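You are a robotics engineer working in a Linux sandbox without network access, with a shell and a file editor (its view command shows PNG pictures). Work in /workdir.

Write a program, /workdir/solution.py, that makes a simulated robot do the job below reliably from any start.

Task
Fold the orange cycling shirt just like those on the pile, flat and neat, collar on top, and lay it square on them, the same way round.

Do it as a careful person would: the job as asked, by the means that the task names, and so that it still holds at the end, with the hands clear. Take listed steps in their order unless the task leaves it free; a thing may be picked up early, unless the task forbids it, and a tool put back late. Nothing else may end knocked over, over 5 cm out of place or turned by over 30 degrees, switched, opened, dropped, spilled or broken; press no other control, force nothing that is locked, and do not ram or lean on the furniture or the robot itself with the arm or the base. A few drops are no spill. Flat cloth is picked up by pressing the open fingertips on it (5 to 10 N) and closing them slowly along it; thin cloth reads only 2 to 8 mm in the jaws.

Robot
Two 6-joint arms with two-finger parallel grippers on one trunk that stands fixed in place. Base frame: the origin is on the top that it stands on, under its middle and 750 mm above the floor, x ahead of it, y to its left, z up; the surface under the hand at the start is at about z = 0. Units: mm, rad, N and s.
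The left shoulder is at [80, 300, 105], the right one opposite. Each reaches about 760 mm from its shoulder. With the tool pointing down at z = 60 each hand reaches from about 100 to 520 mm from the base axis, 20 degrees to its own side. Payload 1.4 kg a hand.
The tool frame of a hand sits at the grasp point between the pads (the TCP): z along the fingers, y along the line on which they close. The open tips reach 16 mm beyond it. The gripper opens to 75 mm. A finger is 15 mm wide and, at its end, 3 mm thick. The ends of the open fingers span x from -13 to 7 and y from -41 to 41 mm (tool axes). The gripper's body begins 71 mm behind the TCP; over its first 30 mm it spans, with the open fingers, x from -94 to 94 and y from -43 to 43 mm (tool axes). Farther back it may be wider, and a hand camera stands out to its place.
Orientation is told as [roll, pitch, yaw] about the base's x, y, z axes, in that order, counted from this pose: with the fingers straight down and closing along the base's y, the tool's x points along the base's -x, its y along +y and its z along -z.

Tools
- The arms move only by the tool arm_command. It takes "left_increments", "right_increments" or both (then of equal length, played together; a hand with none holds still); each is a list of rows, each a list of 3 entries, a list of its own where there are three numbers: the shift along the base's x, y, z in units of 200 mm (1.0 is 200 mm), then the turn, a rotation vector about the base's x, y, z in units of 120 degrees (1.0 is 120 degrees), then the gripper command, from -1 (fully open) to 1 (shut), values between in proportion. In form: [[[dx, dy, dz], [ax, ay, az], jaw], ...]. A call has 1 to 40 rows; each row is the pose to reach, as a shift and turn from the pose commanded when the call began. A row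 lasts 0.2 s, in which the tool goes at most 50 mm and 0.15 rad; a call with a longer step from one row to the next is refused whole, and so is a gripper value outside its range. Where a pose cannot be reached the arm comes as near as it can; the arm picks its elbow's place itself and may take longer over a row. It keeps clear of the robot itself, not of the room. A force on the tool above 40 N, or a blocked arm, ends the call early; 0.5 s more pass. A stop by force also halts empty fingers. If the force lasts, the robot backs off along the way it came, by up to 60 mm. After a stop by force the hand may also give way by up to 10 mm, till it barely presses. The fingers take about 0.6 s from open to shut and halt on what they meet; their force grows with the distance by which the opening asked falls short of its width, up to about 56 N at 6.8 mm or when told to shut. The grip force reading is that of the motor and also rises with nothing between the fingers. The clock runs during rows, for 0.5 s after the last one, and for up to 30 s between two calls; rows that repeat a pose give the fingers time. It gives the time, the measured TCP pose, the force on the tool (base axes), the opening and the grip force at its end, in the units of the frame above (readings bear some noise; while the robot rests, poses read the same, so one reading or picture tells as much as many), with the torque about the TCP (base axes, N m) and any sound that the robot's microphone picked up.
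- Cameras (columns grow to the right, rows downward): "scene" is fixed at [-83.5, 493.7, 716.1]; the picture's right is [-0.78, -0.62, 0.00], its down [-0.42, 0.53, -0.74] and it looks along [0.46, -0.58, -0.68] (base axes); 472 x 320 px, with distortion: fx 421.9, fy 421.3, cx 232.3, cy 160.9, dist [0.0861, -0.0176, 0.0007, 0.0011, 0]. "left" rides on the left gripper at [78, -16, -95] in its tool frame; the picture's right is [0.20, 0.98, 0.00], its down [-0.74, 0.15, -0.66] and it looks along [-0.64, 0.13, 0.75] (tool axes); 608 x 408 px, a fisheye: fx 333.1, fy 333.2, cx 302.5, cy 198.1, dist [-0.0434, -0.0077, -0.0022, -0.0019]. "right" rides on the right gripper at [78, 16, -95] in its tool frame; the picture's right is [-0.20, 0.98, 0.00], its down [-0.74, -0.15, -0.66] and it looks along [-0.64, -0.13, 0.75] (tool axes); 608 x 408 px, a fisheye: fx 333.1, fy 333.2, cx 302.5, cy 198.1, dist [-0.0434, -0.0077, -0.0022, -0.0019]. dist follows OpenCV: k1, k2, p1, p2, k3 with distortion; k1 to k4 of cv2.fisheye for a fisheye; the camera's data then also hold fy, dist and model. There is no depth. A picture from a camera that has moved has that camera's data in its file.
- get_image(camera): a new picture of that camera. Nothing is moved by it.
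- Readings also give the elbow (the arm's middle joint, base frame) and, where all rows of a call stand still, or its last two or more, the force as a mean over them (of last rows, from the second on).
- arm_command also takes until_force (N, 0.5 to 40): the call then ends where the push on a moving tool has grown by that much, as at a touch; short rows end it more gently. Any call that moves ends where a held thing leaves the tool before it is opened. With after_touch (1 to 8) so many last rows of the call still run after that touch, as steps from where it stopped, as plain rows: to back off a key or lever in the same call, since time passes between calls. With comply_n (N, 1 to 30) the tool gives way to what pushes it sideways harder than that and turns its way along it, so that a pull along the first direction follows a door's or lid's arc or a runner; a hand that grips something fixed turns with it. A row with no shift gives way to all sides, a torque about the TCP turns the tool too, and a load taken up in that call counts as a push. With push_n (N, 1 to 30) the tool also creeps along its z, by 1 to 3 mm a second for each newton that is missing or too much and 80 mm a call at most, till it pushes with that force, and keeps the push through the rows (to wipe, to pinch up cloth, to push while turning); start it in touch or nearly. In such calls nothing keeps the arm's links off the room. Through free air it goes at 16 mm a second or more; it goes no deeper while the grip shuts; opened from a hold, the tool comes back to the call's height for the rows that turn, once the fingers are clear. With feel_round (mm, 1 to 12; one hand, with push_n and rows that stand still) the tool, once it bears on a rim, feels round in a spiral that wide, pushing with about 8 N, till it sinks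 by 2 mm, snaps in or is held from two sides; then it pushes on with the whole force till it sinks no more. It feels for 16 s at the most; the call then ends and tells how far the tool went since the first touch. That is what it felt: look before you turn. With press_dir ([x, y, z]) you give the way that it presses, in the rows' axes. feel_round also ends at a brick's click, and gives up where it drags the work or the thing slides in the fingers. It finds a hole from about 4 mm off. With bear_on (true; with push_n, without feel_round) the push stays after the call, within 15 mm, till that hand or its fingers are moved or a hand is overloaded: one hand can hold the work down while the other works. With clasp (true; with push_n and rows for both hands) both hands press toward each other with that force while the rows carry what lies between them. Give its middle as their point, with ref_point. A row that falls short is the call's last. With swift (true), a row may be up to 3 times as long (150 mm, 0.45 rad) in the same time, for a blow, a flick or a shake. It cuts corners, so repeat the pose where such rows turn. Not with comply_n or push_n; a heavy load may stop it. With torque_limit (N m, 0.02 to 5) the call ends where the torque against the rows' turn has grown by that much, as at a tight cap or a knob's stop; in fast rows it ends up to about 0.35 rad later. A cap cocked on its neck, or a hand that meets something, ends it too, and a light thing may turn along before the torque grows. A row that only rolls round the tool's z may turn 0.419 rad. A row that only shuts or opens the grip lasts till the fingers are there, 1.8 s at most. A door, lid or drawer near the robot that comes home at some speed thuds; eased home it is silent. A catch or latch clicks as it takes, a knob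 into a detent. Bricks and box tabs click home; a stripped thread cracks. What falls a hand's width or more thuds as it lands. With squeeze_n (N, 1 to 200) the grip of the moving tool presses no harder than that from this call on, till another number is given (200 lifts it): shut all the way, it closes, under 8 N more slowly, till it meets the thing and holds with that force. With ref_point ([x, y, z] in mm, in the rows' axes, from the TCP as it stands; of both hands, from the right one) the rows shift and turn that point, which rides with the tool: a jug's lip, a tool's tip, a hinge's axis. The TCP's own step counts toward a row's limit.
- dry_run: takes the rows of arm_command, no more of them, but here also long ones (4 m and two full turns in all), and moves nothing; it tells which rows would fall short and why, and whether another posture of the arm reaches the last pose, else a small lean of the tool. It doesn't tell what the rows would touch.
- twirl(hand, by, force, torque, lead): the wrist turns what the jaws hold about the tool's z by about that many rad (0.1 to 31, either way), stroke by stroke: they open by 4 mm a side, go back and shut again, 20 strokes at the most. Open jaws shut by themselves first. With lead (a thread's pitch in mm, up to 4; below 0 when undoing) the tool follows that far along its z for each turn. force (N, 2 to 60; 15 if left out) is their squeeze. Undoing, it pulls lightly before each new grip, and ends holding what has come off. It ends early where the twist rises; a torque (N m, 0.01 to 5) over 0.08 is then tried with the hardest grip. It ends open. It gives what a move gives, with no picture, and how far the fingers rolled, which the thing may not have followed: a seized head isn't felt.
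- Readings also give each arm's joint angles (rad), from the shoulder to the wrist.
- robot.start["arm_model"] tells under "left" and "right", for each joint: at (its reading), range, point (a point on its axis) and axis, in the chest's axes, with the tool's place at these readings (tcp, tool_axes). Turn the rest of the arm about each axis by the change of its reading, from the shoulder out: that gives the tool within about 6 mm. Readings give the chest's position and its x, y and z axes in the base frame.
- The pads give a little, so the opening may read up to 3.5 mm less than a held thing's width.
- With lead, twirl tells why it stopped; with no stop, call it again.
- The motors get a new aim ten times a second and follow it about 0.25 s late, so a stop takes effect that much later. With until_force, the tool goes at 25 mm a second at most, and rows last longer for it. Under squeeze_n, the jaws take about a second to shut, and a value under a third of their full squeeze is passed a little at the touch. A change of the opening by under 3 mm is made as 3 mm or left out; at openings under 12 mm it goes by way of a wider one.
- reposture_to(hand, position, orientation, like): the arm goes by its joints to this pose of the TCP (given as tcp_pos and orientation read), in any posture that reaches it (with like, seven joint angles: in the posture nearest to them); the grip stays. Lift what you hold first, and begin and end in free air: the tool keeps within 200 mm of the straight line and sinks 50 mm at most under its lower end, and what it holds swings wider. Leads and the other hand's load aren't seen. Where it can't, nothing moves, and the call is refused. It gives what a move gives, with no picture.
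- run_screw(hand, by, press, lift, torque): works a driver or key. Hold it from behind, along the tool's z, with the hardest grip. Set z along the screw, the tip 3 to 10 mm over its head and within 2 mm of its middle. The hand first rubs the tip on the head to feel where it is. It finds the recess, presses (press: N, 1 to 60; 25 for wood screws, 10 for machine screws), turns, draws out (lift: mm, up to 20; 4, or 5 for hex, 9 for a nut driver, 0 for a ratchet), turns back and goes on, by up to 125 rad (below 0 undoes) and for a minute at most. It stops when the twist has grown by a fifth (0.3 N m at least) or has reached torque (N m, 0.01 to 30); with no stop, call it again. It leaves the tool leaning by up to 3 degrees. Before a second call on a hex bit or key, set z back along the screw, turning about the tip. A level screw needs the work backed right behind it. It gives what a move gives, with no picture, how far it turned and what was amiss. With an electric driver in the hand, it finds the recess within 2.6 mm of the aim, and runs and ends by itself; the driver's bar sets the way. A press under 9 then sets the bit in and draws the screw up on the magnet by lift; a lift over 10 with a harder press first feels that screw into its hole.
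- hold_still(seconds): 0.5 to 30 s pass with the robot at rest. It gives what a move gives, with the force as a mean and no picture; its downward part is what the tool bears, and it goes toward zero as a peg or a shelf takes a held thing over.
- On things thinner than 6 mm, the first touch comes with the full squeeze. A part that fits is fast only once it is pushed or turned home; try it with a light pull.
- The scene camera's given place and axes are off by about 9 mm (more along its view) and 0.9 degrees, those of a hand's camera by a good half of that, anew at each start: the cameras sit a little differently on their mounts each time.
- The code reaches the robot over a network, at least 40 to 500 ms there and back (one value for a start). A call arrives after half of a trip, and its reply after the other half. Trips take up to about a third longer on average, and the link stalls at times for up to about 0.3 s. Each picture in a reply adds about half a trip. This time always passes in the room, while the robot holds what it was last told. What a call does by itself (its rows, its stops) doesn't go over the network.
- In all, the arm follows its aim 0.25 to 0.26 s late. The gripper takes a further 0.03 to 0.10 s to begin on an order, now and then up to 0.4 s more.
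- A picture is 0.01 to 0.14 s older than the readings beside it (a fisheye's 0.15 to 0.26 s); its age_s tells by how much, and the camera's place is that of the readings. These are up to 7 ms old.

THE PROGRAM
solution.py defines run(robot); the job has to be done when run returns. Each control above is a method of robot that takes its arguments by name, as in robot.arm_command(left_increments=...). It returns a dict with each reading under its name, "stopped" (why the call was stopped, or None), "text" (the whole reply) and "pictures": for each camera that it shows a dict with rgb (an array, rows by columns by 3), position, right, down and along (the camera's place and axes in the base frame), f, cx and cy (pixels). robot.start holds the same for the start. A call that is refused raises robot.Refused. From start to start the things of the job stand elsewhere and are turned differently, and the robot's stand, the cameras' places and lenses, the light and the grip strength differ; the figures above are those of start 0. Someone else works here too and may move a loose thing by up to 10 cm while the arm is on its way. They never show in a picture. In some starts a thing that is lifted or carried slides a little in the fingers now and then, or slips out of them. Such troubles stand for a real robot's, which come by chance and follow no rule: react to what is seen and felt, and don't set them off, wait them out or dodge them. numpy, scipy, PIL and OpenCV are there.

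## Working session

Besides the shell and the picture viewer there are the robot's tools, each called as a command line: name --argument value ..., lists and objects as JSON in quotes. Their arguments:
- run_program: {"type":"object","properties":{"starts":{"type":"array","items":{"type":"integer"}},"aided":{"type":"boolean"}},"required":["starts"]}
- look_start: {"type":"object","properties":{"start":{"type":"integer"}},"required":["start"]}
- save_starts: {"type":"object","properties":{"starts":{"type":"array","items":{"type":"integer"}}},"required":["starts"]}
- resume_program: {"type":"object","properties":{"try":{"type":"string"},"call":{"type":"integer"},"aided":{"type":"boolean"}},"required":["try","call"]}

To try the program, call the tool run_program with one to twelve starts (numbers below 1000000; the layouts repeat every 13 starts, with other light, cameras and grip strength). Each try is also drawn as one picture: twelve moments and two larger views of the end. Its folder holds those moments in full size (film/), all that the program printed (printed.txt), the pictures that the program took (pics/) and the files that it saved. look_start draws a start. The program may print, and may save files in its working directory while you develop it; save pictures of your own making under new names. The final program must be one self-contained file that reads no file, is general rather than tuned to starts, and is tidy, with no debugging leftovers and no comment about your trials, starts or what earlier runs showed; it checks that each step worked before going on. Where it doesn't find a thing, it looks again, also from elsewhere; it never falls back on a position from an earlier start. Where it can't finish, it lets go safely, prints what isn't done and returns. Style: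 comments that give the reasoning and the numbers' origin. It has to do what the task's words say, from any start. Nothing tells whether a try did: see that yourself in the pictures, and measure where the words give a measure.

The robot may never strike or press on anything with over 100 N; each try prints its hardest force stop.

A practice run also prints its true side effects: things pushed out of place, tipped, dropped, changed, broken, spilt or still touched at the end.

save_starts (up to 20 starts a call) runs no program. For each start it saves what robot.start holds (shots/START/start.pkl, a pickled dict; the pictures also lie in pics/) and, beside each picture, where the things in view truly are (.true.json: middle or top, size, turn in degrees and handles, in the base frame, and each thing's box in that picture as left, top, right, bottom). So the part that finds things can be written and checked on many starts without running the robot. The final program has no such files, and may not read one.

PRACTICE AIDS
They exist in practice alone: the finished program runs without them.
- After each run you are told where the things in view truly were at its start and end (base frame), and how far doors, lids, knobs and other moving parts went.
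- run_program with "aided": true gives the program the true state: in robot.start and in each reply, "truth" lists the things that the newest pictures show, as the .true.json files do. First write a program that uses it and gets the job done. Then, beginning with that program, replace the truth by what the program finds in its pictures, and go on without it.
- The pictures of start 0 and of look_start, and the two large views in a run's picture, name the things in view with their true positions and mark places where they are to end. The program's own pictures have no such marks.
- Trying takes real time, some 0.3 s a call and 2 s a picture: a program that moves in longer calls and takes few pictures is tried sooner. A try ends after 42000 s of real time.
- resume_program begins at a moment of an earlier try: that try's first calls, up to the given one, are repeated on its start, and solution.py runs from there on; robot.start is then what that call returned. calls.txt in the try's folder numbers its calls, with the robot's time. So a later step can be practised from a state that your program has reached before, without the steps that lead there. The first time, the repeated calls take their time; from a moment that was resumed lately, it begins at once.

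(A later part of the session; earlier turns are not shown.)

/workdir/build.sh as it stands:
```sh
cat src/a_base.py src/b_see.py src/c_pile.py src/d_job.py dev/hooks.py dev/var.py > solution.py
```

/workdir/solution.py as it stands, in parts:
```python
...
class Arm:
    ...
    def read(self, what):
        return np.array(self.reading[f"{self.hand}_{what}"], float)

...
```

```bash
cd /workdir; sed -n 381,720p src/d_job.py; cat dev/hooks.py; cat dev/fk.sh
```

```text
        if self.doubted:
            rise(ways)
            return False
        shifts = np.array([(0 if shift is None else shift) + limit((arm.tip(q)[0] - arm.tip()[0])[:2], 10)
                           for shift, (arm, q) in zip(shifts, grips.items())])
        ways.update({arm: [q] + ways[arm][1:] for arm, q in shifted(grips, level(shifts), True).items()})
        for i, share in enumerate(shares, 1):
            amend(ways, i, share * shifts)
        grips = step_of(ways, 0)
        move(through(shifted(grips, [0, 0, 32], True)), 30)
        if not pinch(grips, opening):
            move(through(shifted(grips, [0, 0, 12])), 14)
            let_go(ways, opening=opening)
            return False
        return True

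    def fold_sleeve(self, side, attempt):
        """Pinches a sleeve by its cuff and swings it, and the shirt's side with it, over the back."""
        f, cuff = self.frame, self.shirt.cuff * [1, side]
        inward = -side * normal(unit(cuff[1] - cuff[0]))
        crease = np.array([(0, side * (self.pile.width / 2 + P['wide'])), (self.shirt.length, side * P['vh'])])
        held = cuff.mean(0) + 20 * inward + (0, 0, 14, -14)[attempt] * unit(cuff[1] - cuff[0])
        outward = mirror(held + inward, *crease) - mirror(held, *crease)
        target = mirror(held, *crease) + 22 * outward
        heading = f.angle + bearing(inward)
        way = arc(f.world(held), f.world(target), (heading, heading + wrap(bearing(-outward) - bearing(inward))),
                  P['apex'] * np.linalg.norm(target - held) / 2, 14, P['swing'], P['bulge'] * f.axes[0])
        ways = self.one_hand([[aim_at(f.world(held), 2, heading)] + way])
        if not (self.take(ways, 30, f.world(along_line(self.shirt.outline, 1))) and carry(ways, 125, 1, -1, True) and carry(ways, 20, len(way))):
            return False
        note("laid", *ways)
        let_go(ways, -15 * outward @ f.axes, 24, P['sleeve_iron'])
        return True

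    def slide(self, paths, z, firsts):
        """Slides the cloth with two fingertips pressed on it, through the frames of one of these paths,
        with the jaws at one of the angles `firsts` to them."""
        ways = [[aim_at(f.origin, z, f.angle + first) for f in path] for path in paths for first in firsts]
        ways = self.one_hand(ways, 9)
        (arm, way), = ways.items()
        hover({arm: way[0]}, 74)
        higher = set_down({arm: way[0]})
        steps = [shifted({arm: q}, higher, True) for q in way]
        move(through(*(pressing(step, P['slide_push']) for step in steps[:1] + steps)), 16, touching=True)
        note("laid", arm)
        # The soft wrist trails its aim; making up for that at the end brings the load to its goal.
        tip, tool = arm.tip()
        wanted, wanted_tool = arm.tip(steps[-1][arm])
        heading = 2 * bearing(wanted_tool[:, 1]) - bearing(tool[:, 1])
        beyond = solve({arm: (wanted + at(limit((wanted - tip)[:2], 25), 0), heading, wanted_tool[:, 2])}, steps[-1], True)[0]
        move(through(pressing(beyond, P['slide_push'])), 10, touching=True)
        here = {arm: arm.posture()}
        move(through(pressing(here, P['slide_push'] / 2), shifted(here, [0, 0, 25]), shifted(here, [0, 0, 110])), 30)

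    def hem_strain(self, origins, angles):
        """`strain` for folding a strip whose collar lies so, and how far the hands then best draw it
        away from the robot between pinching its hem and folding."""
        hem, pulls = self.shirt.length - P['hem_in'], np.arange(10, 111, 10)
        later = [self.strain(hem + pull, origins, angles, 590) + self.strain(pull + P['hem_short'] - 20 - P['hem_iron'], origins, angles, 540, 190)
                 + 0.05 * pull for pull in pulls]
        askew = sum(np.abs(jaw_turn(arm, placed([(hem, arm.side * 70)], origins, angles)[:, 0], angles)) for arm in self.arms)
        return self.strain(hem, origins, angles, 510) + 25 * askew + np.min(later, axis=0), pulls[np.argmin(later, axis=0)]

    def walk_strip(self):
        """Takes a step toward a free place where both hands reach both ends of the strip, if that is
        worth it. Slid by its middle it would buckle, so it is swung and drawn by one end at a time,
        about the place where the table's friction lets it turn of itself."""
        f, length = self.frame, self.shirt.length
        edge = rim(length + 10, 185) + [length / 2 - 8, 0]
        kinds = np.array([(press, pivot, np.sign(press - pivot) * far, by) for press, pivot in ((120, 350), (310, 78))
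                          for far in range(0, 161, 20) for by in np.radians(np.arange(-45, 46, 5))])

        def outcomes(frame):
            fine = np.min([arm.reach(frame.world(kinds[:, :1] * [1, 0])) for arm in self.arms], axis=0) < 490
            for share in (0.5, 1):
                ends, turns = walked(frame, kinds, share)
                points = placed(edge, ends, turns)
                fine &= (self.table.margin(points).min(1) > 0) & (self.pile.distance(points).min(1) > 25)
            return ends, turns, np.where(fine, 22 + 0.04 * np.abs(kinds[:, 2]) + 20 * np.abs(kinds[:, 3]), np.inf)

        def cost(origins, angles):
            return self.hem_strain(origins, angles)[0] + np.maximum(50 - self.pile.distance(placed(edge, origins, angles)).min(1), 0)

        kind = best_step(f, kinds, outcomes, cost)
        if kind is None:
            return False
        path = [Frame(*(x[0] for x in walked(f, kind[None], share))) for share in np.linspace(0, 1, 5)]
        note("goal", kind * [1, 1, 1, 57.3], path[-1].origin, float(np.degrees(path[-1].angle)))
        self.slide([[frame.moved([kind[0], 0]) for frame in path]], 4, (0, 0.5, -0.5, np.pi / 2))
        self.frame = path[-1]
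        return True

    def hem_ways(self):
        """The hands' ways for the half fold, the collar's frame and how far it is drawn along. A slide
        may leave the strip bent, so each end is measured for itself."""
        u, length = self.frame.local(self.outline)[:, 0], self.shirt.length
        collar = square_up(self.outline[u < 0.55 * length], self.frame)
        collar = collar.moved([end_at(collar.local(self.outline), 0, -1), 0])
        hem = square_up(self.outline[u > 0.55 * length], self.frame.moved([length - 20, 0]))
        local = hem.local(self.outline)
        left, right = side_lines(local[u > 0.55 * length])
        half = (left[1] - right[1]) / 2 - P['hem_inset']
        pull = self.hem_strain(*only(collar))[1][0]
        helds = [hem.world([end_at(local, arm.side * half, 1) - P['hem_in'], arm.side * half]) for arm in self.arms]
        far = collar.local(helds)[:, 0].mean()
        note("strip", collar.origin, float(np.degrees(collar.angle)), *collar.seen(hem), float(half), pull, [int(np.degrees(jaw_turn(a, h, hem.angle))) for a, h in zip(self.arms, helds)])
        ways = []
        for arm, held in zip(self.arms, helds):
            askew = float(jaw_turn(arm, held, hem.angle))
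            # Closing along the strip, the inner finger has itself drawn it on by half the opening.
            own = hem.local(held)[0] - hem.local(helds)[:, 0].mean() + P['hem_open'] / 2 * (1 - np.cos(askew))
            drawn, target = collar.world([(far + own + pull, arm.side * half), (pull - 5 + P['hem_short'], arm.side * half)])
            headings = collar.angle + askew, collar.angle - P['hem_mirror'] * askew
            ways.append([aim_at(held, 2, hem.angle + askew), aim_at(drawn - (pull - 3) * collar.axes[0], 24, headings[0]), aim_at(drawn, 22, headings[0])]
                        + arc(drawn, target, headings, P['hem_apex'] * length / 2, P['hem_z'], (0.1, 0.3, 0.55, 0.8, 0.93)))
        return ways, collar, pull - 5

    def fold_in_half(self):
        """Pinches the hem by its corners, draws the strip straight and lays the hem on the shoulders."""
        ways, collar, drawn = self.hem_ways()
        ways, outline = self.two_hands(ways), collar.local(self.outline)
        if not (self.take(ways, P['hem_open'], self.outline, 4, (1, 1, 1, 0.7, 0.4)) and carry(ways, 20, 1, 3)):
            return False
        self.frame = collar = collar.moved([drawn, 0])
        if not carry(ways, P['hem_step'], 3, 7):
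            return False
        note("apex", *ways)
        # Just short of the shoulders, the hands look where those have got to.
        frames = trailed(self.arms, collar, outline[outline[:, 0] < 150])
        if frames:
            for i in (7, 8):
                tips = [arm.tip(ways[arm][i])[0][:2] for arm in self.arms]
                amend(ways, i, [f.world(collar.local(tip)) - tip for f, tip in zip(frames, tips)])
            collar = frames[0]
        if not carry(ways, 20, 7):
            return False
        note("laid", *ways)
        let_go(ways, -15 * collar.axes[0], 18, P['hem_iron'])
        self.packet = Packet(collar.moved([100, 0]), 0, 0)
        return True

    # ------------------------------------------------------------ stacking

    def lay_strain(self, origins, angles):
        """`strain` over a pile that stands so, from where the hanging shirt touches it to where the hands let go."""
        half = self.pile.length / 2
        if P['grip'] == 'collar':
            return self.strain(half + 5, origins, angles, 490) + self.strain(10 - half, origins, angles, 500, 190)
        return self.strain(half - 15, origins, angles, 510) + self.strain(-half - 10, origins, angles, 500, 185)

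    def best_push(self, cost, shirt=None):
        """The push that best brings the pile toward a place that `cost` finds good, clear of the shirt,
        or None if the pile is best left alone."""
        pile = self.pile
        kinds = np.array(list(itertools.product(np.arange(4) * np.pi / 2, np.r_[20:120:20, 120:400:30], np.arange(-3, 3.1, 1) / 1000)))

        def outcomes(frame):
            fine = np.ones(len(kinds), bool)
            for share, gap in ((0, 30), (0.5, 0), (1, 0)):
                ends, turns, tips = pushed(pile, frame.origin[None], np.full(len(kinds), frame.angle), kinds, share, gap)
                fine &= np.abs(np.min([arm.reach(tips) for arm in self.arms], axis=0) - 375) < 165
                corners = placed(box(pile.length, pile.width), ends, turns)
                fine &= self.table.margin(corners).min(1) > 10 * (share > 0) - 10
                if shirt:
                    fine &= (shirt.distance(corners).min(1) > 25) & (shirt.distance(ends) > pile.width / 2 + 25) & (shirt.distance(tips) > 60)
            return ends, turns, np.where(fine, 8 + 0.04 * kinds[:, 1] + 1500 * np.abs(kinds[:, 2]), np.inf)

        return best_step(pile.frame, kinds, outcomes, cost)

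    def push_pile(self, kind):
        """Pushes the pile by its lowest shirt's edge."""
        pile, f = self.pile, self.pile.frame
        way = []
        for share, gap in [(0, 30)] + [(s, 0) for s in np.linspace(0, 1, 6)]:
            (end,), (angle,), (tip,) = pushed(pile, *only(f), kind[None], share, gap)
            ahead = toward(angle + kind[0])
            way.append(aim_at(tip, P['push_z'], bearing(ahead) + np.pi / 2, 0.5 * ahead))
        note("goal", kind * [2 / np.pi, 1, 1000], end, float(np.degrees(wrap(angle))))
        pile.frame = Frame(end, angle)
        ways = self.one_hand([way], 7)
        hover(shifted(step_of(ways, 0), [0, 0, 20]), 74)
        move(ways, 18, touching=True)
        back = shifted(step_of(ways, -1), at(-25 * ahead, 0))
        move(through(back, shifted(back, [0, 0, 110])), 30)

    def pile_in_reach(self):
        note('laystrain', self.lay_strain(*only(self.pile.frame)))
        return self.lay_strain(*only(self.pile.frame))[0] < P.get('lay_ok', 110)

    def draw_pile_near(self):
        """Brings the pile within both hands' reach, if it is not."""
        for _ in range(4):
            kind = None if self.pile_in_reach() else self.best_push(self.lay_strain, self.packet)
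            if kind is None:
                return
            self.push_pile(kind)
            self.watch_pile()

    def put_pile_back(self):
        """Pushes the pile home, following it by the shirt on top."""
        def away(origins, angles):
            return np.linalg.norm(origins - self.home.origin, axis=1) + 90 * np.abs(wrap(angles - self.home.angle))

        under = self.packet.frame.seen(self.pile.frame)
        for _ in range(4):
            kind = None if away(*only(self.pile.frame))[0] < 28 else self.best_push(away)
            if kind is None:
                return
            self.push_pile(kind)
            self.packet.frame = self.pile.frame
            self.watch_packet()
            self.pile.frame = self.packet.frame.moved(*under)

    def turn_round(self):
        """Turns the folded shirt fold first to the robot, on a free place that both hands reach. Hanging
        from there and laid down away from the robot, it comes to lie the other side up, as the pile does."""
        packet = self.packet
        # A far pile will be drawn to the middle, on its own side; the shirt makes room for that.
        pile = self.pile.frame if self.pile_in_reach() else Frame([330, 90 * np.sign(self.pile.frame.origin[1])], 0)
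        radius = np.hypot(packet.length, packet.width) / 2
        origins, angles = candidates(np.arange(250, 480, 10), np.arange(-300, 301, 10), np.arange(-30, 41, 5))
        room = np.minimum(self.table.margin(origins) + 10, self.pile.distance(origins, pile) - 20)
        grip = self.strain(packet.length / 2 - 20, origins, angles, 430, 250) if P['grip'] == 'collar' else self.strain(-packet.length / 2, origins, angles, 450, 250)
        cost = (grip + 5 * np.maximum(radius - room, 0)
                + 0.1 * np.linalg.norm(origins - packet.frame.origin, axis=1) + 30 * np.abs(wrap(angles - pile.angle)))
        goal = Frame(origins[np.argmin(cost)], angles[np.argmin(cost)] + np.pi)
        note("goal", goal.origin, float(np.degrees(goal.angle)), float(cost.min()))
        least = wrap(goal.angle - packet.frame.angle)
        paths = [[packet.frame.between(goal, min(1, 1.5 * s), swing * s) for s in np.linspace(0, 1, 7)]
                 for swing in (least, least - 2 * np.pi * np.sign(least)) if abs(swing) < 3.9]
        self.slide(paths, 6, (np.pi / 2, np.pi / 4, -np.pi / 4, 0))
        packet.frame = goal

    def lay_ways(self, aim):
        packet, height = self.packet, self.pile.height
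        frame, outward = packet.frame, 1
        if P['grip'] == 'collar':
            frame, aim, outward = frame.moved([0, 0], np.pi), aim.moved([0, 0], np.pi), -1
        local = frame.local(self.outline)
        near_end = local[local[:, 0] > packet.length / 2 - 60, 1]
        middle, half = (near_end.max() + near_end.min()) / 2, max(np.ptp(near_end) / 2 - P['fold_inset'], 60)
        corners = np.array([(end_at(local, v, 1) - P['fold_in'], v) for v in (middle + half, middle - half)])
        note("corners", corners.ravel())
        if P['grip'] == 'collar':
            corners[:, 0] = corners[:, 0].mean()
        corners = frame.world(corners)
        fold = Frame(corners.mean(0), bearing(corners[0] - corners[1]) - np.pi / 2)
        facing = np.sign(np.cos(fold.angle - aim.angle))
        swing = wrap(aim.angle - fold.angle + (facing < 0) * np.pi)
        hang, end = packet.length - P['lay_short'], packet.length / 2 - P['lay_short']
        top, first, lifted = height + hang + 28, end - hang - P['lay_back'], fold.moved([-0.3 * hang, 0])
        ways = []
        for side in (facing * outward, -facing * outward):
            v = side * (half + P['spread'])
            way = [aim_at(fold.world([0, side * half]), packet.height + 2, fold.angle, [-P['tilt'], -0.25 * side] @ fold.axes)]
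            steps = [(fold.between(lifted, s**1.5, 0), packet.height + 20 + (top - packet.height - 20) * s) for s in (0.15, 0.55, 1)]
            steps += [(lifted.between(aim.moved([first, 0]), s, swing * s), top) for s in (0.33, 0.67, 1)]
            for s in (0.1, 0.35, 0.55, 0.75, 0.9, 1):
                z = height + P['drop'] + hang * (P['lay_slope'] * (1 - s) + (1 - P['lay_slope']) * np.sqrt(1 - s * s))
                steps.append((Frame(aim.world([first + (end - first) * s, 0]), fold.angle + swing), z))
            ways.append(way + [aim_at(f.world([0, v]), z, f.angle, -0.25 * side * f.axes[1]) for f, z in steps])
        return ways

    def lay(self, aim):
        """Lifts the folded shirt by the corners of its fold and lays it on the pile, in the frame `aim`."""
        packet = self.packet
        ways = self.two_hands(self.lay_ways(aim))
        if not (self.take(ways, P['fold_open'], self.outline, packet.height + 9, (1, 1, 0.5)) and carry(ways, 28, 1, 4) and carry(ways, 22, 4, 7)):
            return False
        note("apex", *ways)
        if not carry(ways, P['lay_step'], 7):
            return False
        note("laid", *ways)
        let_go(ways, (-16 if P['grip'] == 'collar' else 16) * aim.axes[0], 34, P['lay_iron'])
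        self.packet = Packet(aim, packet.length, packet.width, self.pile.height)
        return True

    def misfit(self):
        """By how much the shirt's edges miss the pile's at the most."""
        local, pile = self.pile.frame.local(self.outline), self.pile
        ends = [end_at(local, v, way) - way * pile.length / 2 for way in (-1, 1) for v in (-50, 50)]
        sides = [end_at(local[:, ::-1], u, way) - way * pile.width / 2 for way in (-1, 1) for u in (-70, 0, 80)]
        note("misfit", np.round(ends), np.round(sides), *self.pile.frame.seen(self.packet.frame))
        return np.abs(ends + sides).max()

    def stack(self):
        aim = self.pile.frame
        for _ in range(4):
            if self.lay(aim):
                break
            self.watch_packet()
        else:
            raise Trouble("the folded shirt could not be lifted")
        self.watch_packet()
        if self.misfit() > 18 and P['relay'] and self.lay(aim):
            self.watch_packet()
            self.misfit()

    def run(self):
        self.survey()
        folded = []
        for side in (1, -1):
            for attempt in range(4):
                if folded or attempt:
                    self.watch(folded)
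                if self.fold_sleeve(side, attempt):
                    break
            else:
                raise Trouble("a sleeve could not be pinched")
            folded.append(side)
        self.watch(folded)
        for _ in range(4):
            if not self.walk_strip():
                break
            self.watch(folded)
        for attempt in range(4):
            if self.fold_in_half():
                break
            self.watch(folded)
        else:
            raise Trouble("the hem could not be pinched")
        self.watch_pile()
        self.home = self.pile.frame
        self.watch_packet()
        self.turn_round()
        self.draw_pile_near()
        self.watch_packet()
        self.stack()
        if not P['stop']:
            self.put_pile_back()
            for arm in self.arms:
                arm.park()


def run(robot):
    job = Job(robot)
    try:
        job.run()
    except Trouble as trouble:
        print("Not done:", trouble)


# ======================= development only =======================
import warnings; warnings.simplefilter('ignore')
import time as _time, pickle as _pickle, traceback as _tb
_S = dict(n=0, t0=_time.time(), views=[], job=None)
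def _log(*a):
    with open('log.txt', 'a') as f: print(*a, file=f)
def _top(view, frame, z, ur, vr, res=1.0):
    U, V = np.meshgrid(np.arange(*ur, res), np.arange(*vr, res), indexing='ij')
    xy = frame.world(np.stack([U, V], -1)); c, A = view.pose()
    uv = project(view.lens, (np.dstack([xy, np.full(U.shape, z)]) - c) @ A.T).astype(np.float32)
    im = cv2.remap(np.ascontiguousarray(view.rgb[:, :, ::-1]), uv[..., 0], uv[..., 1], cv2.INTER_CUBIC)
    for u in range(-200, 600, 50):
        for v in range(-300, 301, 50):
            cv2.circle(im, (int((v - vr[0]) / res), int((u - ur[0]) / res)), 1, (255, 0, 0) if u and v else (0, 160, 0), -1)
    return im
def _save(im, tag):
    _S['n'] += 1; cv2.imwrite(f"v{_S['n']:02d}_{tag}.jpg", im, [1, 93])
def _keep(tag, view, frame):
    _S['views'].append(dict(tag=tag, hand=view.arm.hand, lens=view.lens, pose=view.pose(), shut=view.shut, origin=frame.origin, angle=frame.angle))
    _pickle.dump(_S['views'], open('views.pkl', 'wb'))
_S['moves'] = []
def _detail(w):
    A, B = w
    for qa, qb in zip(w[A], w[B]):
        (pa, Ta), (pb, Tb) = A.tip(qa), B.tip(qb); v = unit(pa - pb); g0 = (np.zeros(3), 0, np.zeros(3))
        sa, sb = A.misfit(qa, g0, 0)[1], B.misfit(qb, g0, 0)[1]
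        g = np.linalg.norm(sa[:, None] - sb, axis=-1) - A.RADII[:, None] - A.RADII
        d = lambda T: '%3.0f/%3.0f cam%4.1f' % (np.degrees(np.arcsin(T[:, 2] @ v)), np.degrees(np.arcsin(T[:2, 2] @ -normal(v))), T[:, 0] @ v)
        _log('  PLANDETAIL', np.round(pa), np.round(pb), 'sep %.0f gap %.0f' % (np.linalg.norm(pa - pb), g.min()), np.unravel_index(g.argmin(), g.shape)[0], np.unravel_index(g.argmin(), g.shape)[1], d(Ta), d(Tb), np.round(qa, 1), np.round(qb, 1))
    return True
def note(what, *a):
    r = np.round; job = _S['job']
    if what in ('hover', 'shut', 'pinched', 'apex', 'laid'):
        if what == 'pinched': _log('GAP', job.stage, *[x.read('finger_gap') for x in a])
        if what in SNAP.get(job.stage, ()):
            for arm in a:
                v = arm.picture(); _keep(what, v, job.frame); _save(v.rgb[:, :, ::-1], job.stage + '_' + what + arm.hand[0])
            if what in ('apex', 'laid') and job.stage in SCENE: _save(job.robot.get_image(camera='scene')['pictures']['scene']['rgb'][:, :, ::-1], job.stage + '_' + what + 'S')
    elif what == 'moved':
        arm, rows, aim, o = a; tip, tool = arm.tip(); err = arm.read_pose()[0] - aim[0]; R = arm.reading
        _S['moves'].append(dict(hand=arm.hand, aim=aim, q=arm.posture() - arm.offsets, F=arm.read('wrist_force'), T=arm.read('wrist_torque'), o=o, text=R.get('text'), n=len(rows)))
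        _pickle.dump(_S['moves'], open('moves.pkl', 'wb'))
        _log(f" t={R['time']:.1f} {arm.hand[0]} n={len(rows)} tip {r(tip)} err {r(err)} lean {np.degrees(np.arccos(-tool[2,2])):.0f} hd {np.degrees(bearing(tool[:,1])):.0f} F {arm.read('wrist_force')} gap {arm.read('finger_gap')} q {r(arm.posture(),1)}", 'sw' if o else '', R['stopped'] or '', 'SHORT '+R['text'].split('arm can:')[1].split(chr(10))[0][:110] if 'arm can:' in R.get('text','') else '')
        if R['stopped'] and 'held thing' not in R['stopped']: print('stop', job.stage, R['stopped'][15:70])
    elif what == 'plan' and len(a[0]) == 2: _detail(a[0]); _log('PLAN lr', round(a[1], 1))
    elif what == 'plan':
        _log('PLAN', ''.join(x.hand[0] for x in a[0]), round(a[1], 1))
        for arm, way in a[0].items():
            for q in way: tip, T = arm.tip(q); _log('  PLANDETAIL', r(tip), 'reach %.0f lean %.0f hd %.0f' % (arm.reach(tip[:2]), np.degrees(np.arccos(-T[2, 2])), np.degrees(bearing(T[:, 1]))), r(q, 2))
    elif what == 'calibrated': _log('CAL', r(job.frame.origin), r(np.degrees(job.frame.angle), 1), r(job.shirt.corner), r(a[1], 2), [r(np.degrees(x.offsets), 1) for x in job.arms])
    elif what == 'pile': p = job.pile; _log('PILE', r(p.frame.origin), r(np.degrees(p.frame.angle), 1), r(p.length), r(p.width), p.height); a[1:] and _keep(what, a[1], p.frame)
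    elif what == 'table': _save(np.clip(job.table.margins*1.5+(job.table.margins>0)*60,0,255).astype(np.uint8)[::-1,::-1].repeat(2,0).repeat(2,1), 'table')
    elif what == 'watch':
        _log('WATCH', a[1].arm.hand, r(job.frame.origin), r(np.degrees(job.frame.angle), 1), r(a[2], 2)); _keep(what, a[1], job.frame)
        _save(_top(a[1], job.frame, 6, (-50, 470), (-190, 190)), 'top')
    elif what == 'packet':
        p = job.packet; _log('PACKET', a[1].arm.hand, r(p.frame.origin), r(np.degrees(p.frame.angle), 1), r(p.length), r(p.width)); _keep(what, a[1], p.frame)
        if not p.height: _save(_top(a[1], p.frame, 12, (-160, 160), (-150, 150), .7), 'pack')
        else: _save(_top(a[1], job.pile.frame, 52, (-160, 160), (-150, 150), .7), 'final')
    elif what == 'final':
        _keep(what, a[1], job.pile.frame); _save(_top(a[1], job.pile.frame, 55, (-160, 160), (-150, 150), .7), 'final')
    else: _log(what.upper(), *[r(x, 2) if isinstance(x, (np.ndarray, float)) else x for x in a])
def _staged(name):
    fn = getattr(Job, name)
    def g(self, *a, **k):
        self.stage = name; _log('==', name); out = fn(self, *a, **k)
        if out is False and name != 'tuck_in': _log('FAILED', name)
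        return out
    setattr(Job, name, g)
for _n in ('survey', 'fold_sleeve', 'slide', 'fold_in_half', 'lay', 'push_pile'): _staged(_n)
_init = Job.__init__
def _init2(self, robot): _init(self, robot); _S['job'] = self
Job.__init__ = _init2
_run = run
def run(robot):
    if 'truth' in robot.start:
        neck = [t for t in robot.start['truth'] if 'orange' in t['name']][0]['neck']
        key = {78: 0, 94: 1 if neck[1] > 20 else 3, 71: 2, 301: 4, 268: 5, 293: 6, 75: 7, 82: 8, 86: 9, 290: 10, 273: 11, 291: 12}[int(neck[0])]
        P.update(VARIANTS.get(key, {})); _log('VARIANT', VARIANTS.get(key))
    try: _run(robot)
    except Exception: _log(_tb.format_exc()); print(_tb.format_exc()[-120:])
    _log('real', round(_time.time() - _S['t0']))
#!/bin/sh
# usage: fk.sh a b ... : runs the stand-in robot on these starts, two at a time; logs in /tmp/fk_N
for s in "$@"; do echo $s; done | xargs -P2 -I{} sh -c 'sed "s#/tmp/fk#/tmp/fk_{}#g" /workdir/dev/fake.py > /tmp/fake_{}.py; OMP_NUM_THREADS=1 OPENBLAS_NUM_THREADS=1 python3 /tmp/fake_{}.py {} 2>&1 | uniq -w 22 | tail -12'
```

```bash
cd /workdir; sh build.sh; time sh dev/fk.sh 1 2 3 5 7 8 9 10 11; for s in 1 2 3 5 7 8 9 10 11; do echo "--- $s"; grep -E "^(PLAN |GOAL|STEPS|STRIP|LAYSTRAIN|FAILED|Trace)" /tmp/fk_$s/log.txt | cut -c1-150 | tr '\n' ';'; echo; done
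```

```text
start 1 sim 195 cpu 19.2 l11.3 r0.0 STEPS 18.08 18.08 STRIP [92.47 35.16] -0.69 [ 4.1481e+02 -1.8000e-01] -0.0 81.23 70 [0, -8] lr18.7 TRAILED [118, 78] 196 [-0.23  0.8  -0.    0.08  0.38 -0.26 -0.28] LAYSTRAIN [567.17] GOAL [ 260. -160.] 210.0 35.15 r0.0 LAYSTRAIN [567.17] STEPS 567.17 44.17 GOAL [  3. 390.  -1.] [286.58 111.6 ] -11.21 l8.2 LAYSTRAIN [19.04] lr13.8 STEPS 422.36 25.41 GOAL [  1. 390.   1.] [286.73 499.34] 11.18 l6.3
start 2 sim 194 cpu 22.1 l11.2 l15.2 STEPS 4.5 4.5 STRIP [67.82  2.73] -0.97 [ 4.1532e+02 -7.0000e-02] -0.0 81.44 90 [0, 0] lr16.6 TRAILED [77, 119] 196 [-0.69 -0.9   0.01  0.   -0.12 -0.23 -0.24] LAYSTRAIN [588.23] GOAL [ 250. -160.] 210.0 31.98 r0.0 LAYSTRAIN [588.23] STEPS 588.23 26.9 GOAL [  3. 360.  -3.] [323.26 137.99] -30.79 l0.0 LAYSTRAIN [0.] lr15.8 STEPS 439.49 27.42 GOAL [  1. 360.   3.] [322.5  481.23] 31.08 l0.0
start 3 sim 216 cpu 19.1 l9.5 r0.0 STEPS 18.14 18.14 STRIP [91.55  2.06] 2.79 [4.1513e+02 2.2000e-01] 0.0 81.33 60 [0, -13] lr17.7 TRAILED [121, 77] 198 [-0.39  0.91 -0.    0.31  0.2  -0.58 -0.35] LAYSTRAIN [472.63] GOAL [ 250. -160.] 210.0 32.81 r0.0 LAYSTRAIN [472.63] STEPS 472.63 47.5 GOAL [  0. 120.   0.] [401.97 403.64] -26.83 l0.0 LAYSTRAIN [452.15] STEPS 452.15 22.7 GOAL [  3. 330.   1.] [305.27  89.75] -7.83 l24.2 LAYSTRAIN [0.] lr13.8 STEPS 397.77 48.18 GOAL [  1. 330.  -1.] [402.52 404.06] -26.63 l12.1 STEPS 120.05 13.25 GOAL [  2. 120.   0.] [294.69 457.86] -26.67 l32.4
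start 5 sim 189 cpu 19.9 r0.0 r0.0 STEPS 303.67 125.94 GOAL [120. 350. -40. -30.] [ 140.78 -263.49] 16.2 r0.0 STEPS 219.09 80.04 GOAL [310.  78.   0.  15.] [ 148.21 -281.36] 30.95 r0.0 STEPS 52.43 52.43 STRIP [ 146.75 -280.15] 31.16 [4.1511e+02 1.9000e-01] 0.0 81.33 90 [0, -52] lr16.0 TRAILED [131, 73] 204 [ 0.98  2.73  0.    0.49  0.   -0.27 -0.07] LAYSTRAIN [75.7] GOAL [ 250. -200.] 220.0 23.81 r0.0 LAYSTRAIN [75.7] lr17.5
start 8 sim 191 cpu 17.4 l6.7 r4.4 STEPS 8.2 8.2 STRIP [ 79.98 -32.05] 5.95 [415.54  -0.47] -0.0 81.37 90 [0, -6] lr15.1 TRAILED [122, 79] 201 [-0.08  0.84  0.    0.58 -0.12 -0.09  0.31] LAYSTRAIN [405.45] GOAL [ 260. -160.] 210.0 30.69 r0.0 LAYSTRAIN [405.45] STEPS 405.45 21.28 GOAL [  3. 300.   0.] [315.99 101.78] -3.9 l3.2 LAYSTRAIN [2.41] lr14.3 STEPS 299.01 21.65 GOAL [  1. 300.   0.] [335.68 402.34] -3.76 l13.1
start 7 sim 218 cpu 22.9 l8.8 r15.0 STEPS 4.0 4.0 STRIP [70.17 -6.67] -0.51 [ 4.1557e+02 -3.0000e-02] 0.0 81.4 80 [0, 0] lr16.7 TRAILED [116, 82] 198 [-0.99  0.67 -0.   -0.32  0.59 -0.21 -0.46] LAYSTRAIN [503.36] GOAL [ 250. -160.] 210.0 31.06 r0.0 LAYSTRAIN [503.36] STEPS 503.36 48.6 GOAL [ 0. 80.  1.] [355.74 448.35] -19.52 l0.0 LAYSTRAIN [495.68] STEPS 495.68 23.9 GOAL [  3. 360.   1.] [298.4   94.47] 1.14 l19.1 LAYSTRAIN [0.] lr13.8 STEPS 423.21 49.35 GOAL [  1. 360.  -1.] [355.01 448.28] -19.51 l14.7 STEPS 86.73 13.95 GOAL [ 2. 80. -1.] [280.62 477.19] -24.09 l23.1
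start 10 sim 186 cpu 19.8 r0.0 r5.4 STEPS 462.36 134.77 GOAL [120. 350. -80. -30.] [ 144.05 -264.67] 8.58 r0.0 STEPS 331.93 85.93 GOAL [310.  78.   0.  25.] [ 155.33 -295.9 ] 33.58 r0.0 STEPS 53.47 53.47 STRIP [ 153.34 -295.23] 33.65 [4.1503e+02 2.6000e-01] 0.0 81.27 100 [0, -54] lr15.7 TRAILED [134, 72] 206 [ 0.91  1.56  0.    0.33  1.1  -0.77  0.42] LAYSTRAIN [100.65] GOAL [ 290. -160.] 220.0 9.3 r0.0 LAYSTRAIN [100.65] lr18.7
start 9 sim 191 cpu 22.3 l8.9 l0.0 STEPS 8.76 8.76 STRIP [83.15 68.57] -3.81 [4.1589e+02 3.3000e-01] 0.0 81.63 90 [0, 0] lr17.3 TRAILED [81, 124] 205 [-0.86 -0.63  0.   -0.78  0.36 -0.29 -0.23] LAYSTRAIN [394.69] GOAL [ 260. -160.] 210.0 37.42 r0.0 LAYSTRAIN [394.69] STEPS 394.69 20.0 GOAL [  3. 300.   0.] [305.95  98.96] -4.94 l2.8 LAYSTRAIN [0.] lr13.9 STEPS 298.91 21.15 GOAL [  1. 300.   0.] [331.74 398.97] -4.96 l12.3
start 11 sim 186 cpu 19.6 r0.0 r0.0 STEPS 355.79 129.45 GOAL [310.  78.   0.  30.] [ 303.25 -397.99] 69.08 r0.0 STEPS 192.56 85.44 GOAL [120. 350.   0. -35.] [ 138.25 -266.  ] 33.91 r0.0 STEPS 51.12 51.12 STRIP [ 136.13 -265.93] 33.97 [ 4.1549e+02 -6.0000e-02] -0.0 81.35 90 [0, -46] lr11.6 TRAILED [131, 74] 205 [ 0.52  1.96 -0.01 -0.47  0.39 -0.45 -0.12] LAYSTRAIN [36.09] GOAL [ 270. -190.] 220.0 18.56 r0.0 LAYSTRAIN [36.09] lr15.1
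--- 1
PLAN l 11.3;PLAN r 0.0;STEPS 18.08 18.08;STRIP [92.47 35.16] -0.69 [ 4.1481e+02 -1.8000e-01] -0.0 81.23 70 [0, -8];PLAN lr 18.7;LAYSTRAIN [567.17];GOAL [ 260. -160.] 210.0 35.15;PLAN r 0.0;LAYSTRAIN [567.17];STEPS 567.17 44.17;GOAL [  3. 390.  -1.] [286.58 111.6 ] -11.21;PLAN l 8.2;LAYSTRAIN [19.04];PLAN lr 13.8;STEPS 422.36 25.41;GOAL [  1. 390.   1.] [286.73 499.34] 11.18;PLAN l 6.3;
--- 2
PLAN l 11.2;PLAN l 15.2;STEPS 4.5 4.5;STRIP [67.82  2.73] -0.97 [ 4.1532e+02 -7.0000e-02] -0.0 81.44 90 [0, 0];PLAN lr 16.6;LAYSTRAIN [588.23];GOAL [ 250. -160.] 210.0 31.98;PLAN r 0.0;LAYSTRAIN [588.23];STEPS 588.23 26.9;GOAL [  3. 360.  -3.] [323.26 137.99] -30.79;PLAN l 0.0;LAYSTRAIN [0.];PLAN lr 15.8;STEPS 439.49 27.42;GOAL [  1. 360.   3.] [322.5  481.23] 31.08;PLAN l 0.0;
--- 3
PLAN l 9.5;PLAN r 0.0;STEPS 18.14 18.14;STRIP [91.55  2.06] 2.79 [4.1513e+02 2.2000e-01] 0.0 81.33 60 [0, -13];PLAN lr 17.7;LAYSTRAIN [472.63];GOAL [ 250. -160.] 210.0 32.81;PLAN r 0.0;LAYSTRAIN [472.63];STEPS 472.63 47.5;GOAL [  0. 120.   0.] [401.97 403.64] -26.83;PLAN l 0.0;LAYSTRAIN [452.15];STEPS 452.15 22.7;GOAL [  3. 330.   1.] [305.27  89.75] -7.83;PLAN l 24.2;LAYSTRAIN [0.];PLAN lr 13.8;STEPS 397.77 48.18;GOAL [  1. 330.  -1.] [402.52 404.06] -26.63;PLAN l 12.1;STEPS 120.05 13.25;GOAL [  2. 120.   0.] [294.69 457.86] -26.67;PLAN l 32.4;
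--- 5
PLAN r 0.0;PLAN r 0.0;STEPS 303.67 125.94;GOAL [120. 350. -40. -30.] [ 140.78 -263.49] 16.2;PLAN r 0.0;STEPS 219.09 80.04;GOAL [310.  78.   0.  15.] [ 148.21 -281.36] 30.95;PLAN r 0.0;STEPS 52.43 52.43;STRIP [ 146.75 -280.15] 31.16 [4.1511e+02 1.9000e-01] 0.0 81.33 90 [0, -52];PLAN lr 16.0;LAYSTRAIN [75.7];GOAL [ 250. -200.] 220.0 23.81;PLAN r 0.0;LAYSTRAIN [75.7];PLAN lr 17.5;
--- 7
PLAN l 8.8;PLAN r 15.0;STEPS 4.0 4.0;STRIP [70.17 -6.67] -0.51 [ 4.1557e+02 -3.0000e-02] 0.0 81.4 80 [0, 0];PLAN lr 16.7;LAYSTRAIN [503.36];GOAL [ 250. -160.] 210.0 31.06;PLAN r 0.0;LAYSTRAIN [503.36];STEPS 503.36 48.6;GOAL [ 0. 80.  1.] [355.74 448.35] -19.52;PLAN l 0.0;LAYSTRAIN [495.68];STEPS 495.68 23.9;GOAL [  3. 360.   1.] [298.4   94.47] 1.14;PLAN l 19.1;LAYSTRAIN [0.];PLAN lr 13.8;STEPS 423.21 49.35;GOAL [  1. 360.  -1.] [355.01 448.28] -19.51;PLAN l 14.7;STEPS 86.73 13.95;GOAL [ 2. 80. -1.] [280.62 477.19] -24.09;PLAN l 23.1;
--- 8
PLAN l 6.7;PLAN r 4.4;STEPS 8.2 8.2;STRIP [ 79.98 -32.05] 5.95 [415.54  -0.47] -0.0 81.37 90 [0, -6];PLAN lr 15.1;LAYSTRAIN [405.45];GOAL [ 260. -160.] 210.0 30.69;PLAN r 0.0;LAYSTRAIN [405.45];STEPS 405.45 21.28;GOAL [  3. 300.   0.] [315.99 101.78] -3.9;PLAN l 3.2;LAYSTRAIN [2.41];PLAN lr 14.3;STEPS 299.01 21.65;GOAL [  1. 300.   0.] [335.68 402.34] -3.76;PLAN l 13.1;
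--- 9
PLAN l 8.9;PLAN l 0.0;STEPS 8.76 8.76;STRIP [83.15 68.57] -3.81 [4.1589e+02 3.3000e-01] 0.0 81.63 90 [0, 0];PLAN lr 17.3;LAYSTRAIN [394.69];GOAL [ 260. -160.] 210.0 37.42;PLAN r 0.0;LAYSTRAIN [394.69];STEPS 394.69 20.0;GOAL [  3. 300.   0.] [305.95  98.96] -4.94;PLAN l 2.8;LAYSTRAIN [0.];PLAN lr 13.9;STEPS 298.91 21.15;GOAL [  1. 300.   0.] [331.74 398.97] -4.96;PLAN l 12.3;
--- 10
PLAN r 0.0;PLAN r 5.4;STEPS 462.36 134.77;GOAL [120. 350. -80. -30.] [ 144.05 -264.67] 8.58;PLAN r 0.0;STEPS 331.93 85.93;GOAL [310.  78.   0.  25.] [ 155.33 -295.9 ] 33.58;PLAN r 0.0;STEPS 53.47 53.47;STRIP [ 153.34 -295.23] 33.65 [4.1503e+02 2.6000e-01] 0.0 81.27 100 [0, -54];PLAN lr 15.7;LAYSTRAIN [100.65];GOAL [ 290. -160.] 220.0 9.3;PLAN r 0.0;LAYSTRAIN [100.65];PLAN lr 18.7;
--- 11
PLAN r 0.0;PLAN r 0.0;STEPS 355.79 129.45;GOAL [310.  78.   0.  30.] [ 303.25 -397.99] 69.08;PLAN r 0.0;STEPS 192.56 85.44;GOAL [120. 350.   0. -35.] [ 138.25 -266.  ] 33.91;PLAN r 0.0;STEPS 51.12 51.12;STRIP [ 136.13 -265.93] 33.97 [ 4.1549e+02 -6.0000e-02] -0.0 81.35 90 [0, -46];PLAN lr 11.6;LAYSTRAIN [36.09];GOAL [ 270. -190.] 220.0 18.56;PLAN r 0.0;LAYSTRAIN [36.09];PLAN lr 15.1;
real	1m43.664s
user	3m5.195s
sys	0m1.362s
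```

```bash
cd /workdir; cat > dev/var.py <<'EOF'
SNAP=dict(fold_in_half=('laid',), lay=('pinched','apex','laid')); SCENE=()
_Y=dict(grip='fold', hem_short=40, lay_short=33, drop=12, lay_iron=16, fold_inset=26, relay=False)
_X=dict(relay=False)
VARIANTS={0:_X, 1:dict(_X, hem_short=26), 2:dict(_X, fold_open=56, fold_in=14, lay_short=52), 3:dict(_X, hem_short=10), 7:dict(_X, drop=22, fold_inset=26), 8:_Y,
          4:_X, 5:_Y, 6:dict(_X, hem_mirror=0), 10:dict(_X, hem_short=26), 11:dict(_X, fold_open=56, fold_in=14, lay_short=52), 12:_Y}
EOF
sh build.sh; sed -i 's/xxxx/xxxx/' solution.py; python3 - <<'EOF'
import re
s=open('/workdir/dev/fake.py').read()
print(s[:3000])
EOF
```

```text
"""A stand-in robot: ideal arms, and flat drawings of ideal folds. Catches crashes and unreachable rows."""
import pickle,json,sys,time,os
os.makedirs('/tmp/fk',exist_ok=True); src=open('/workdir/solution.py').read()
exec(open('/workdir/dev/lib.py').read())
os.chdir('/tmp/fk')
class Fake:
    class Refused(Exception): pass
    def __init__(s,i,G):
        s.G=G
        s.start=pickle.load(open(f'/workdir/shots/{i}/start.pkl','rb'))
        s.start['truth']=t=json.load(open(f'/workdir/shots/{i}/pics/000_scene.true.json'))['things']
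        c=np.array(t[0]['own_corners'])[:,:2]; n=np.array(t[0]['neck'][:2])
        s.frame=G['Frame'](n,G['bearing']((c[0]+c[1])/2-n)); s.pile=G['Frame'](t[1]['centre'][:2],np.radians(t[1]['yaw']-90))
        s.r={k:v for k,v in s.start.items() if k!='arm_model'}
        s.k={h:Kin(s.start,h) for h in('left','right')}
        s.c={h:[np.array(s.r[h+'_tcp_pos']),rpy(s.r[h+'_orientation'])] for h in s.k}
        s.q={h:s.k[h].q0.copy() for h in s.k}; s.pinches=0; s.cam={}
        for h in s.k:
            p=s.start['pictures'][h]; R=s.c[h][1]; s.cam[h]=(cam_axes(p)@R,R.T@(p['position']-s.c[h][0]))
        for h in s.k: s.start['pictures'][h]=s.get_image(h)['pictures'][h]
    def arm_command(s,left_increments=None,right_increments=None,swift=False,push_n=None,**kw):
        s.r=dict(s.r); n=0; tr={}
        for h,rows in(('left',left_increments),('right',right_increments)):
            if not rows: continue
            assert len(rows)<=40; n=len(rows)
            p0,Q0=s.c[h]; pl,Ql=p0,Q0
            for d,a,j in rows:
                p=p0+200*np.array(d); Q=rotv(np.array(a)*2*np.pi/3)@Q0; m=3 if swift else 1
                assert np.linalg.norm(p-pl)<=50*m and np.linalg.norm(logr(Q@Ql.T))<=.15*m,('step',p-pl,logr(Q@Ql.T))
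                assert -1<=j<=1
                q,e=s.k[h].ik(p,Q,s.q[h],margin=0)
                if e>1: print('   !!! unreachable',h,np.round(p),round(e,1),np.round(q,2))
                if swift and p[2]<30: print('   !!! low swift',h,np.round(p))
                s.q[h]=q; pl,Ql=p,Q; tr.setdefault(h,[]).append(q)
            
            s.c[h]=[p,Q]
            s.r[h+'_tcp_pos']=list(p); s.r[h+'_orientation']=list(Rot.from_matrix(Q@R0).as_euler('xyz'))
            s.r[h+'_joint angles']=list(np.insert(s.q[h],2,0)); s.r[h+'_finger_gap']=max(2.5,(1-j)*37.5)
            s.r[h+'_wrist_force']=[0,0,6.0 if push_n else 0]; s.r['stopped']=None
        if '_S' in s.G and s.G['_S']['job']:
            J=s.G['_S']['job'].arms; gl=(np.zeros(3),0,np.zeros(3))
            for i in range(n):
                sp=[a.misfit(tr[a.hand][i] if a.hand in tr else s.q[a.hand],gl,0)[1] for a in J]
                g=(np.linalg.norm(sp[0][:,None]-sp[1],axis=-1)-J[0].RADII[:,None]-J[0].RADII).min()
                if g<18: print('   !!! arms close',round(g),s.G['_S']['job'].stage,i,n,swift)
        s.r['time']+=.2*n+.8+(1 if push_n else 0)
        return s.r
    def dry_run(s,**k): return {'text':'x'}
    def hold_still(s,se
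```

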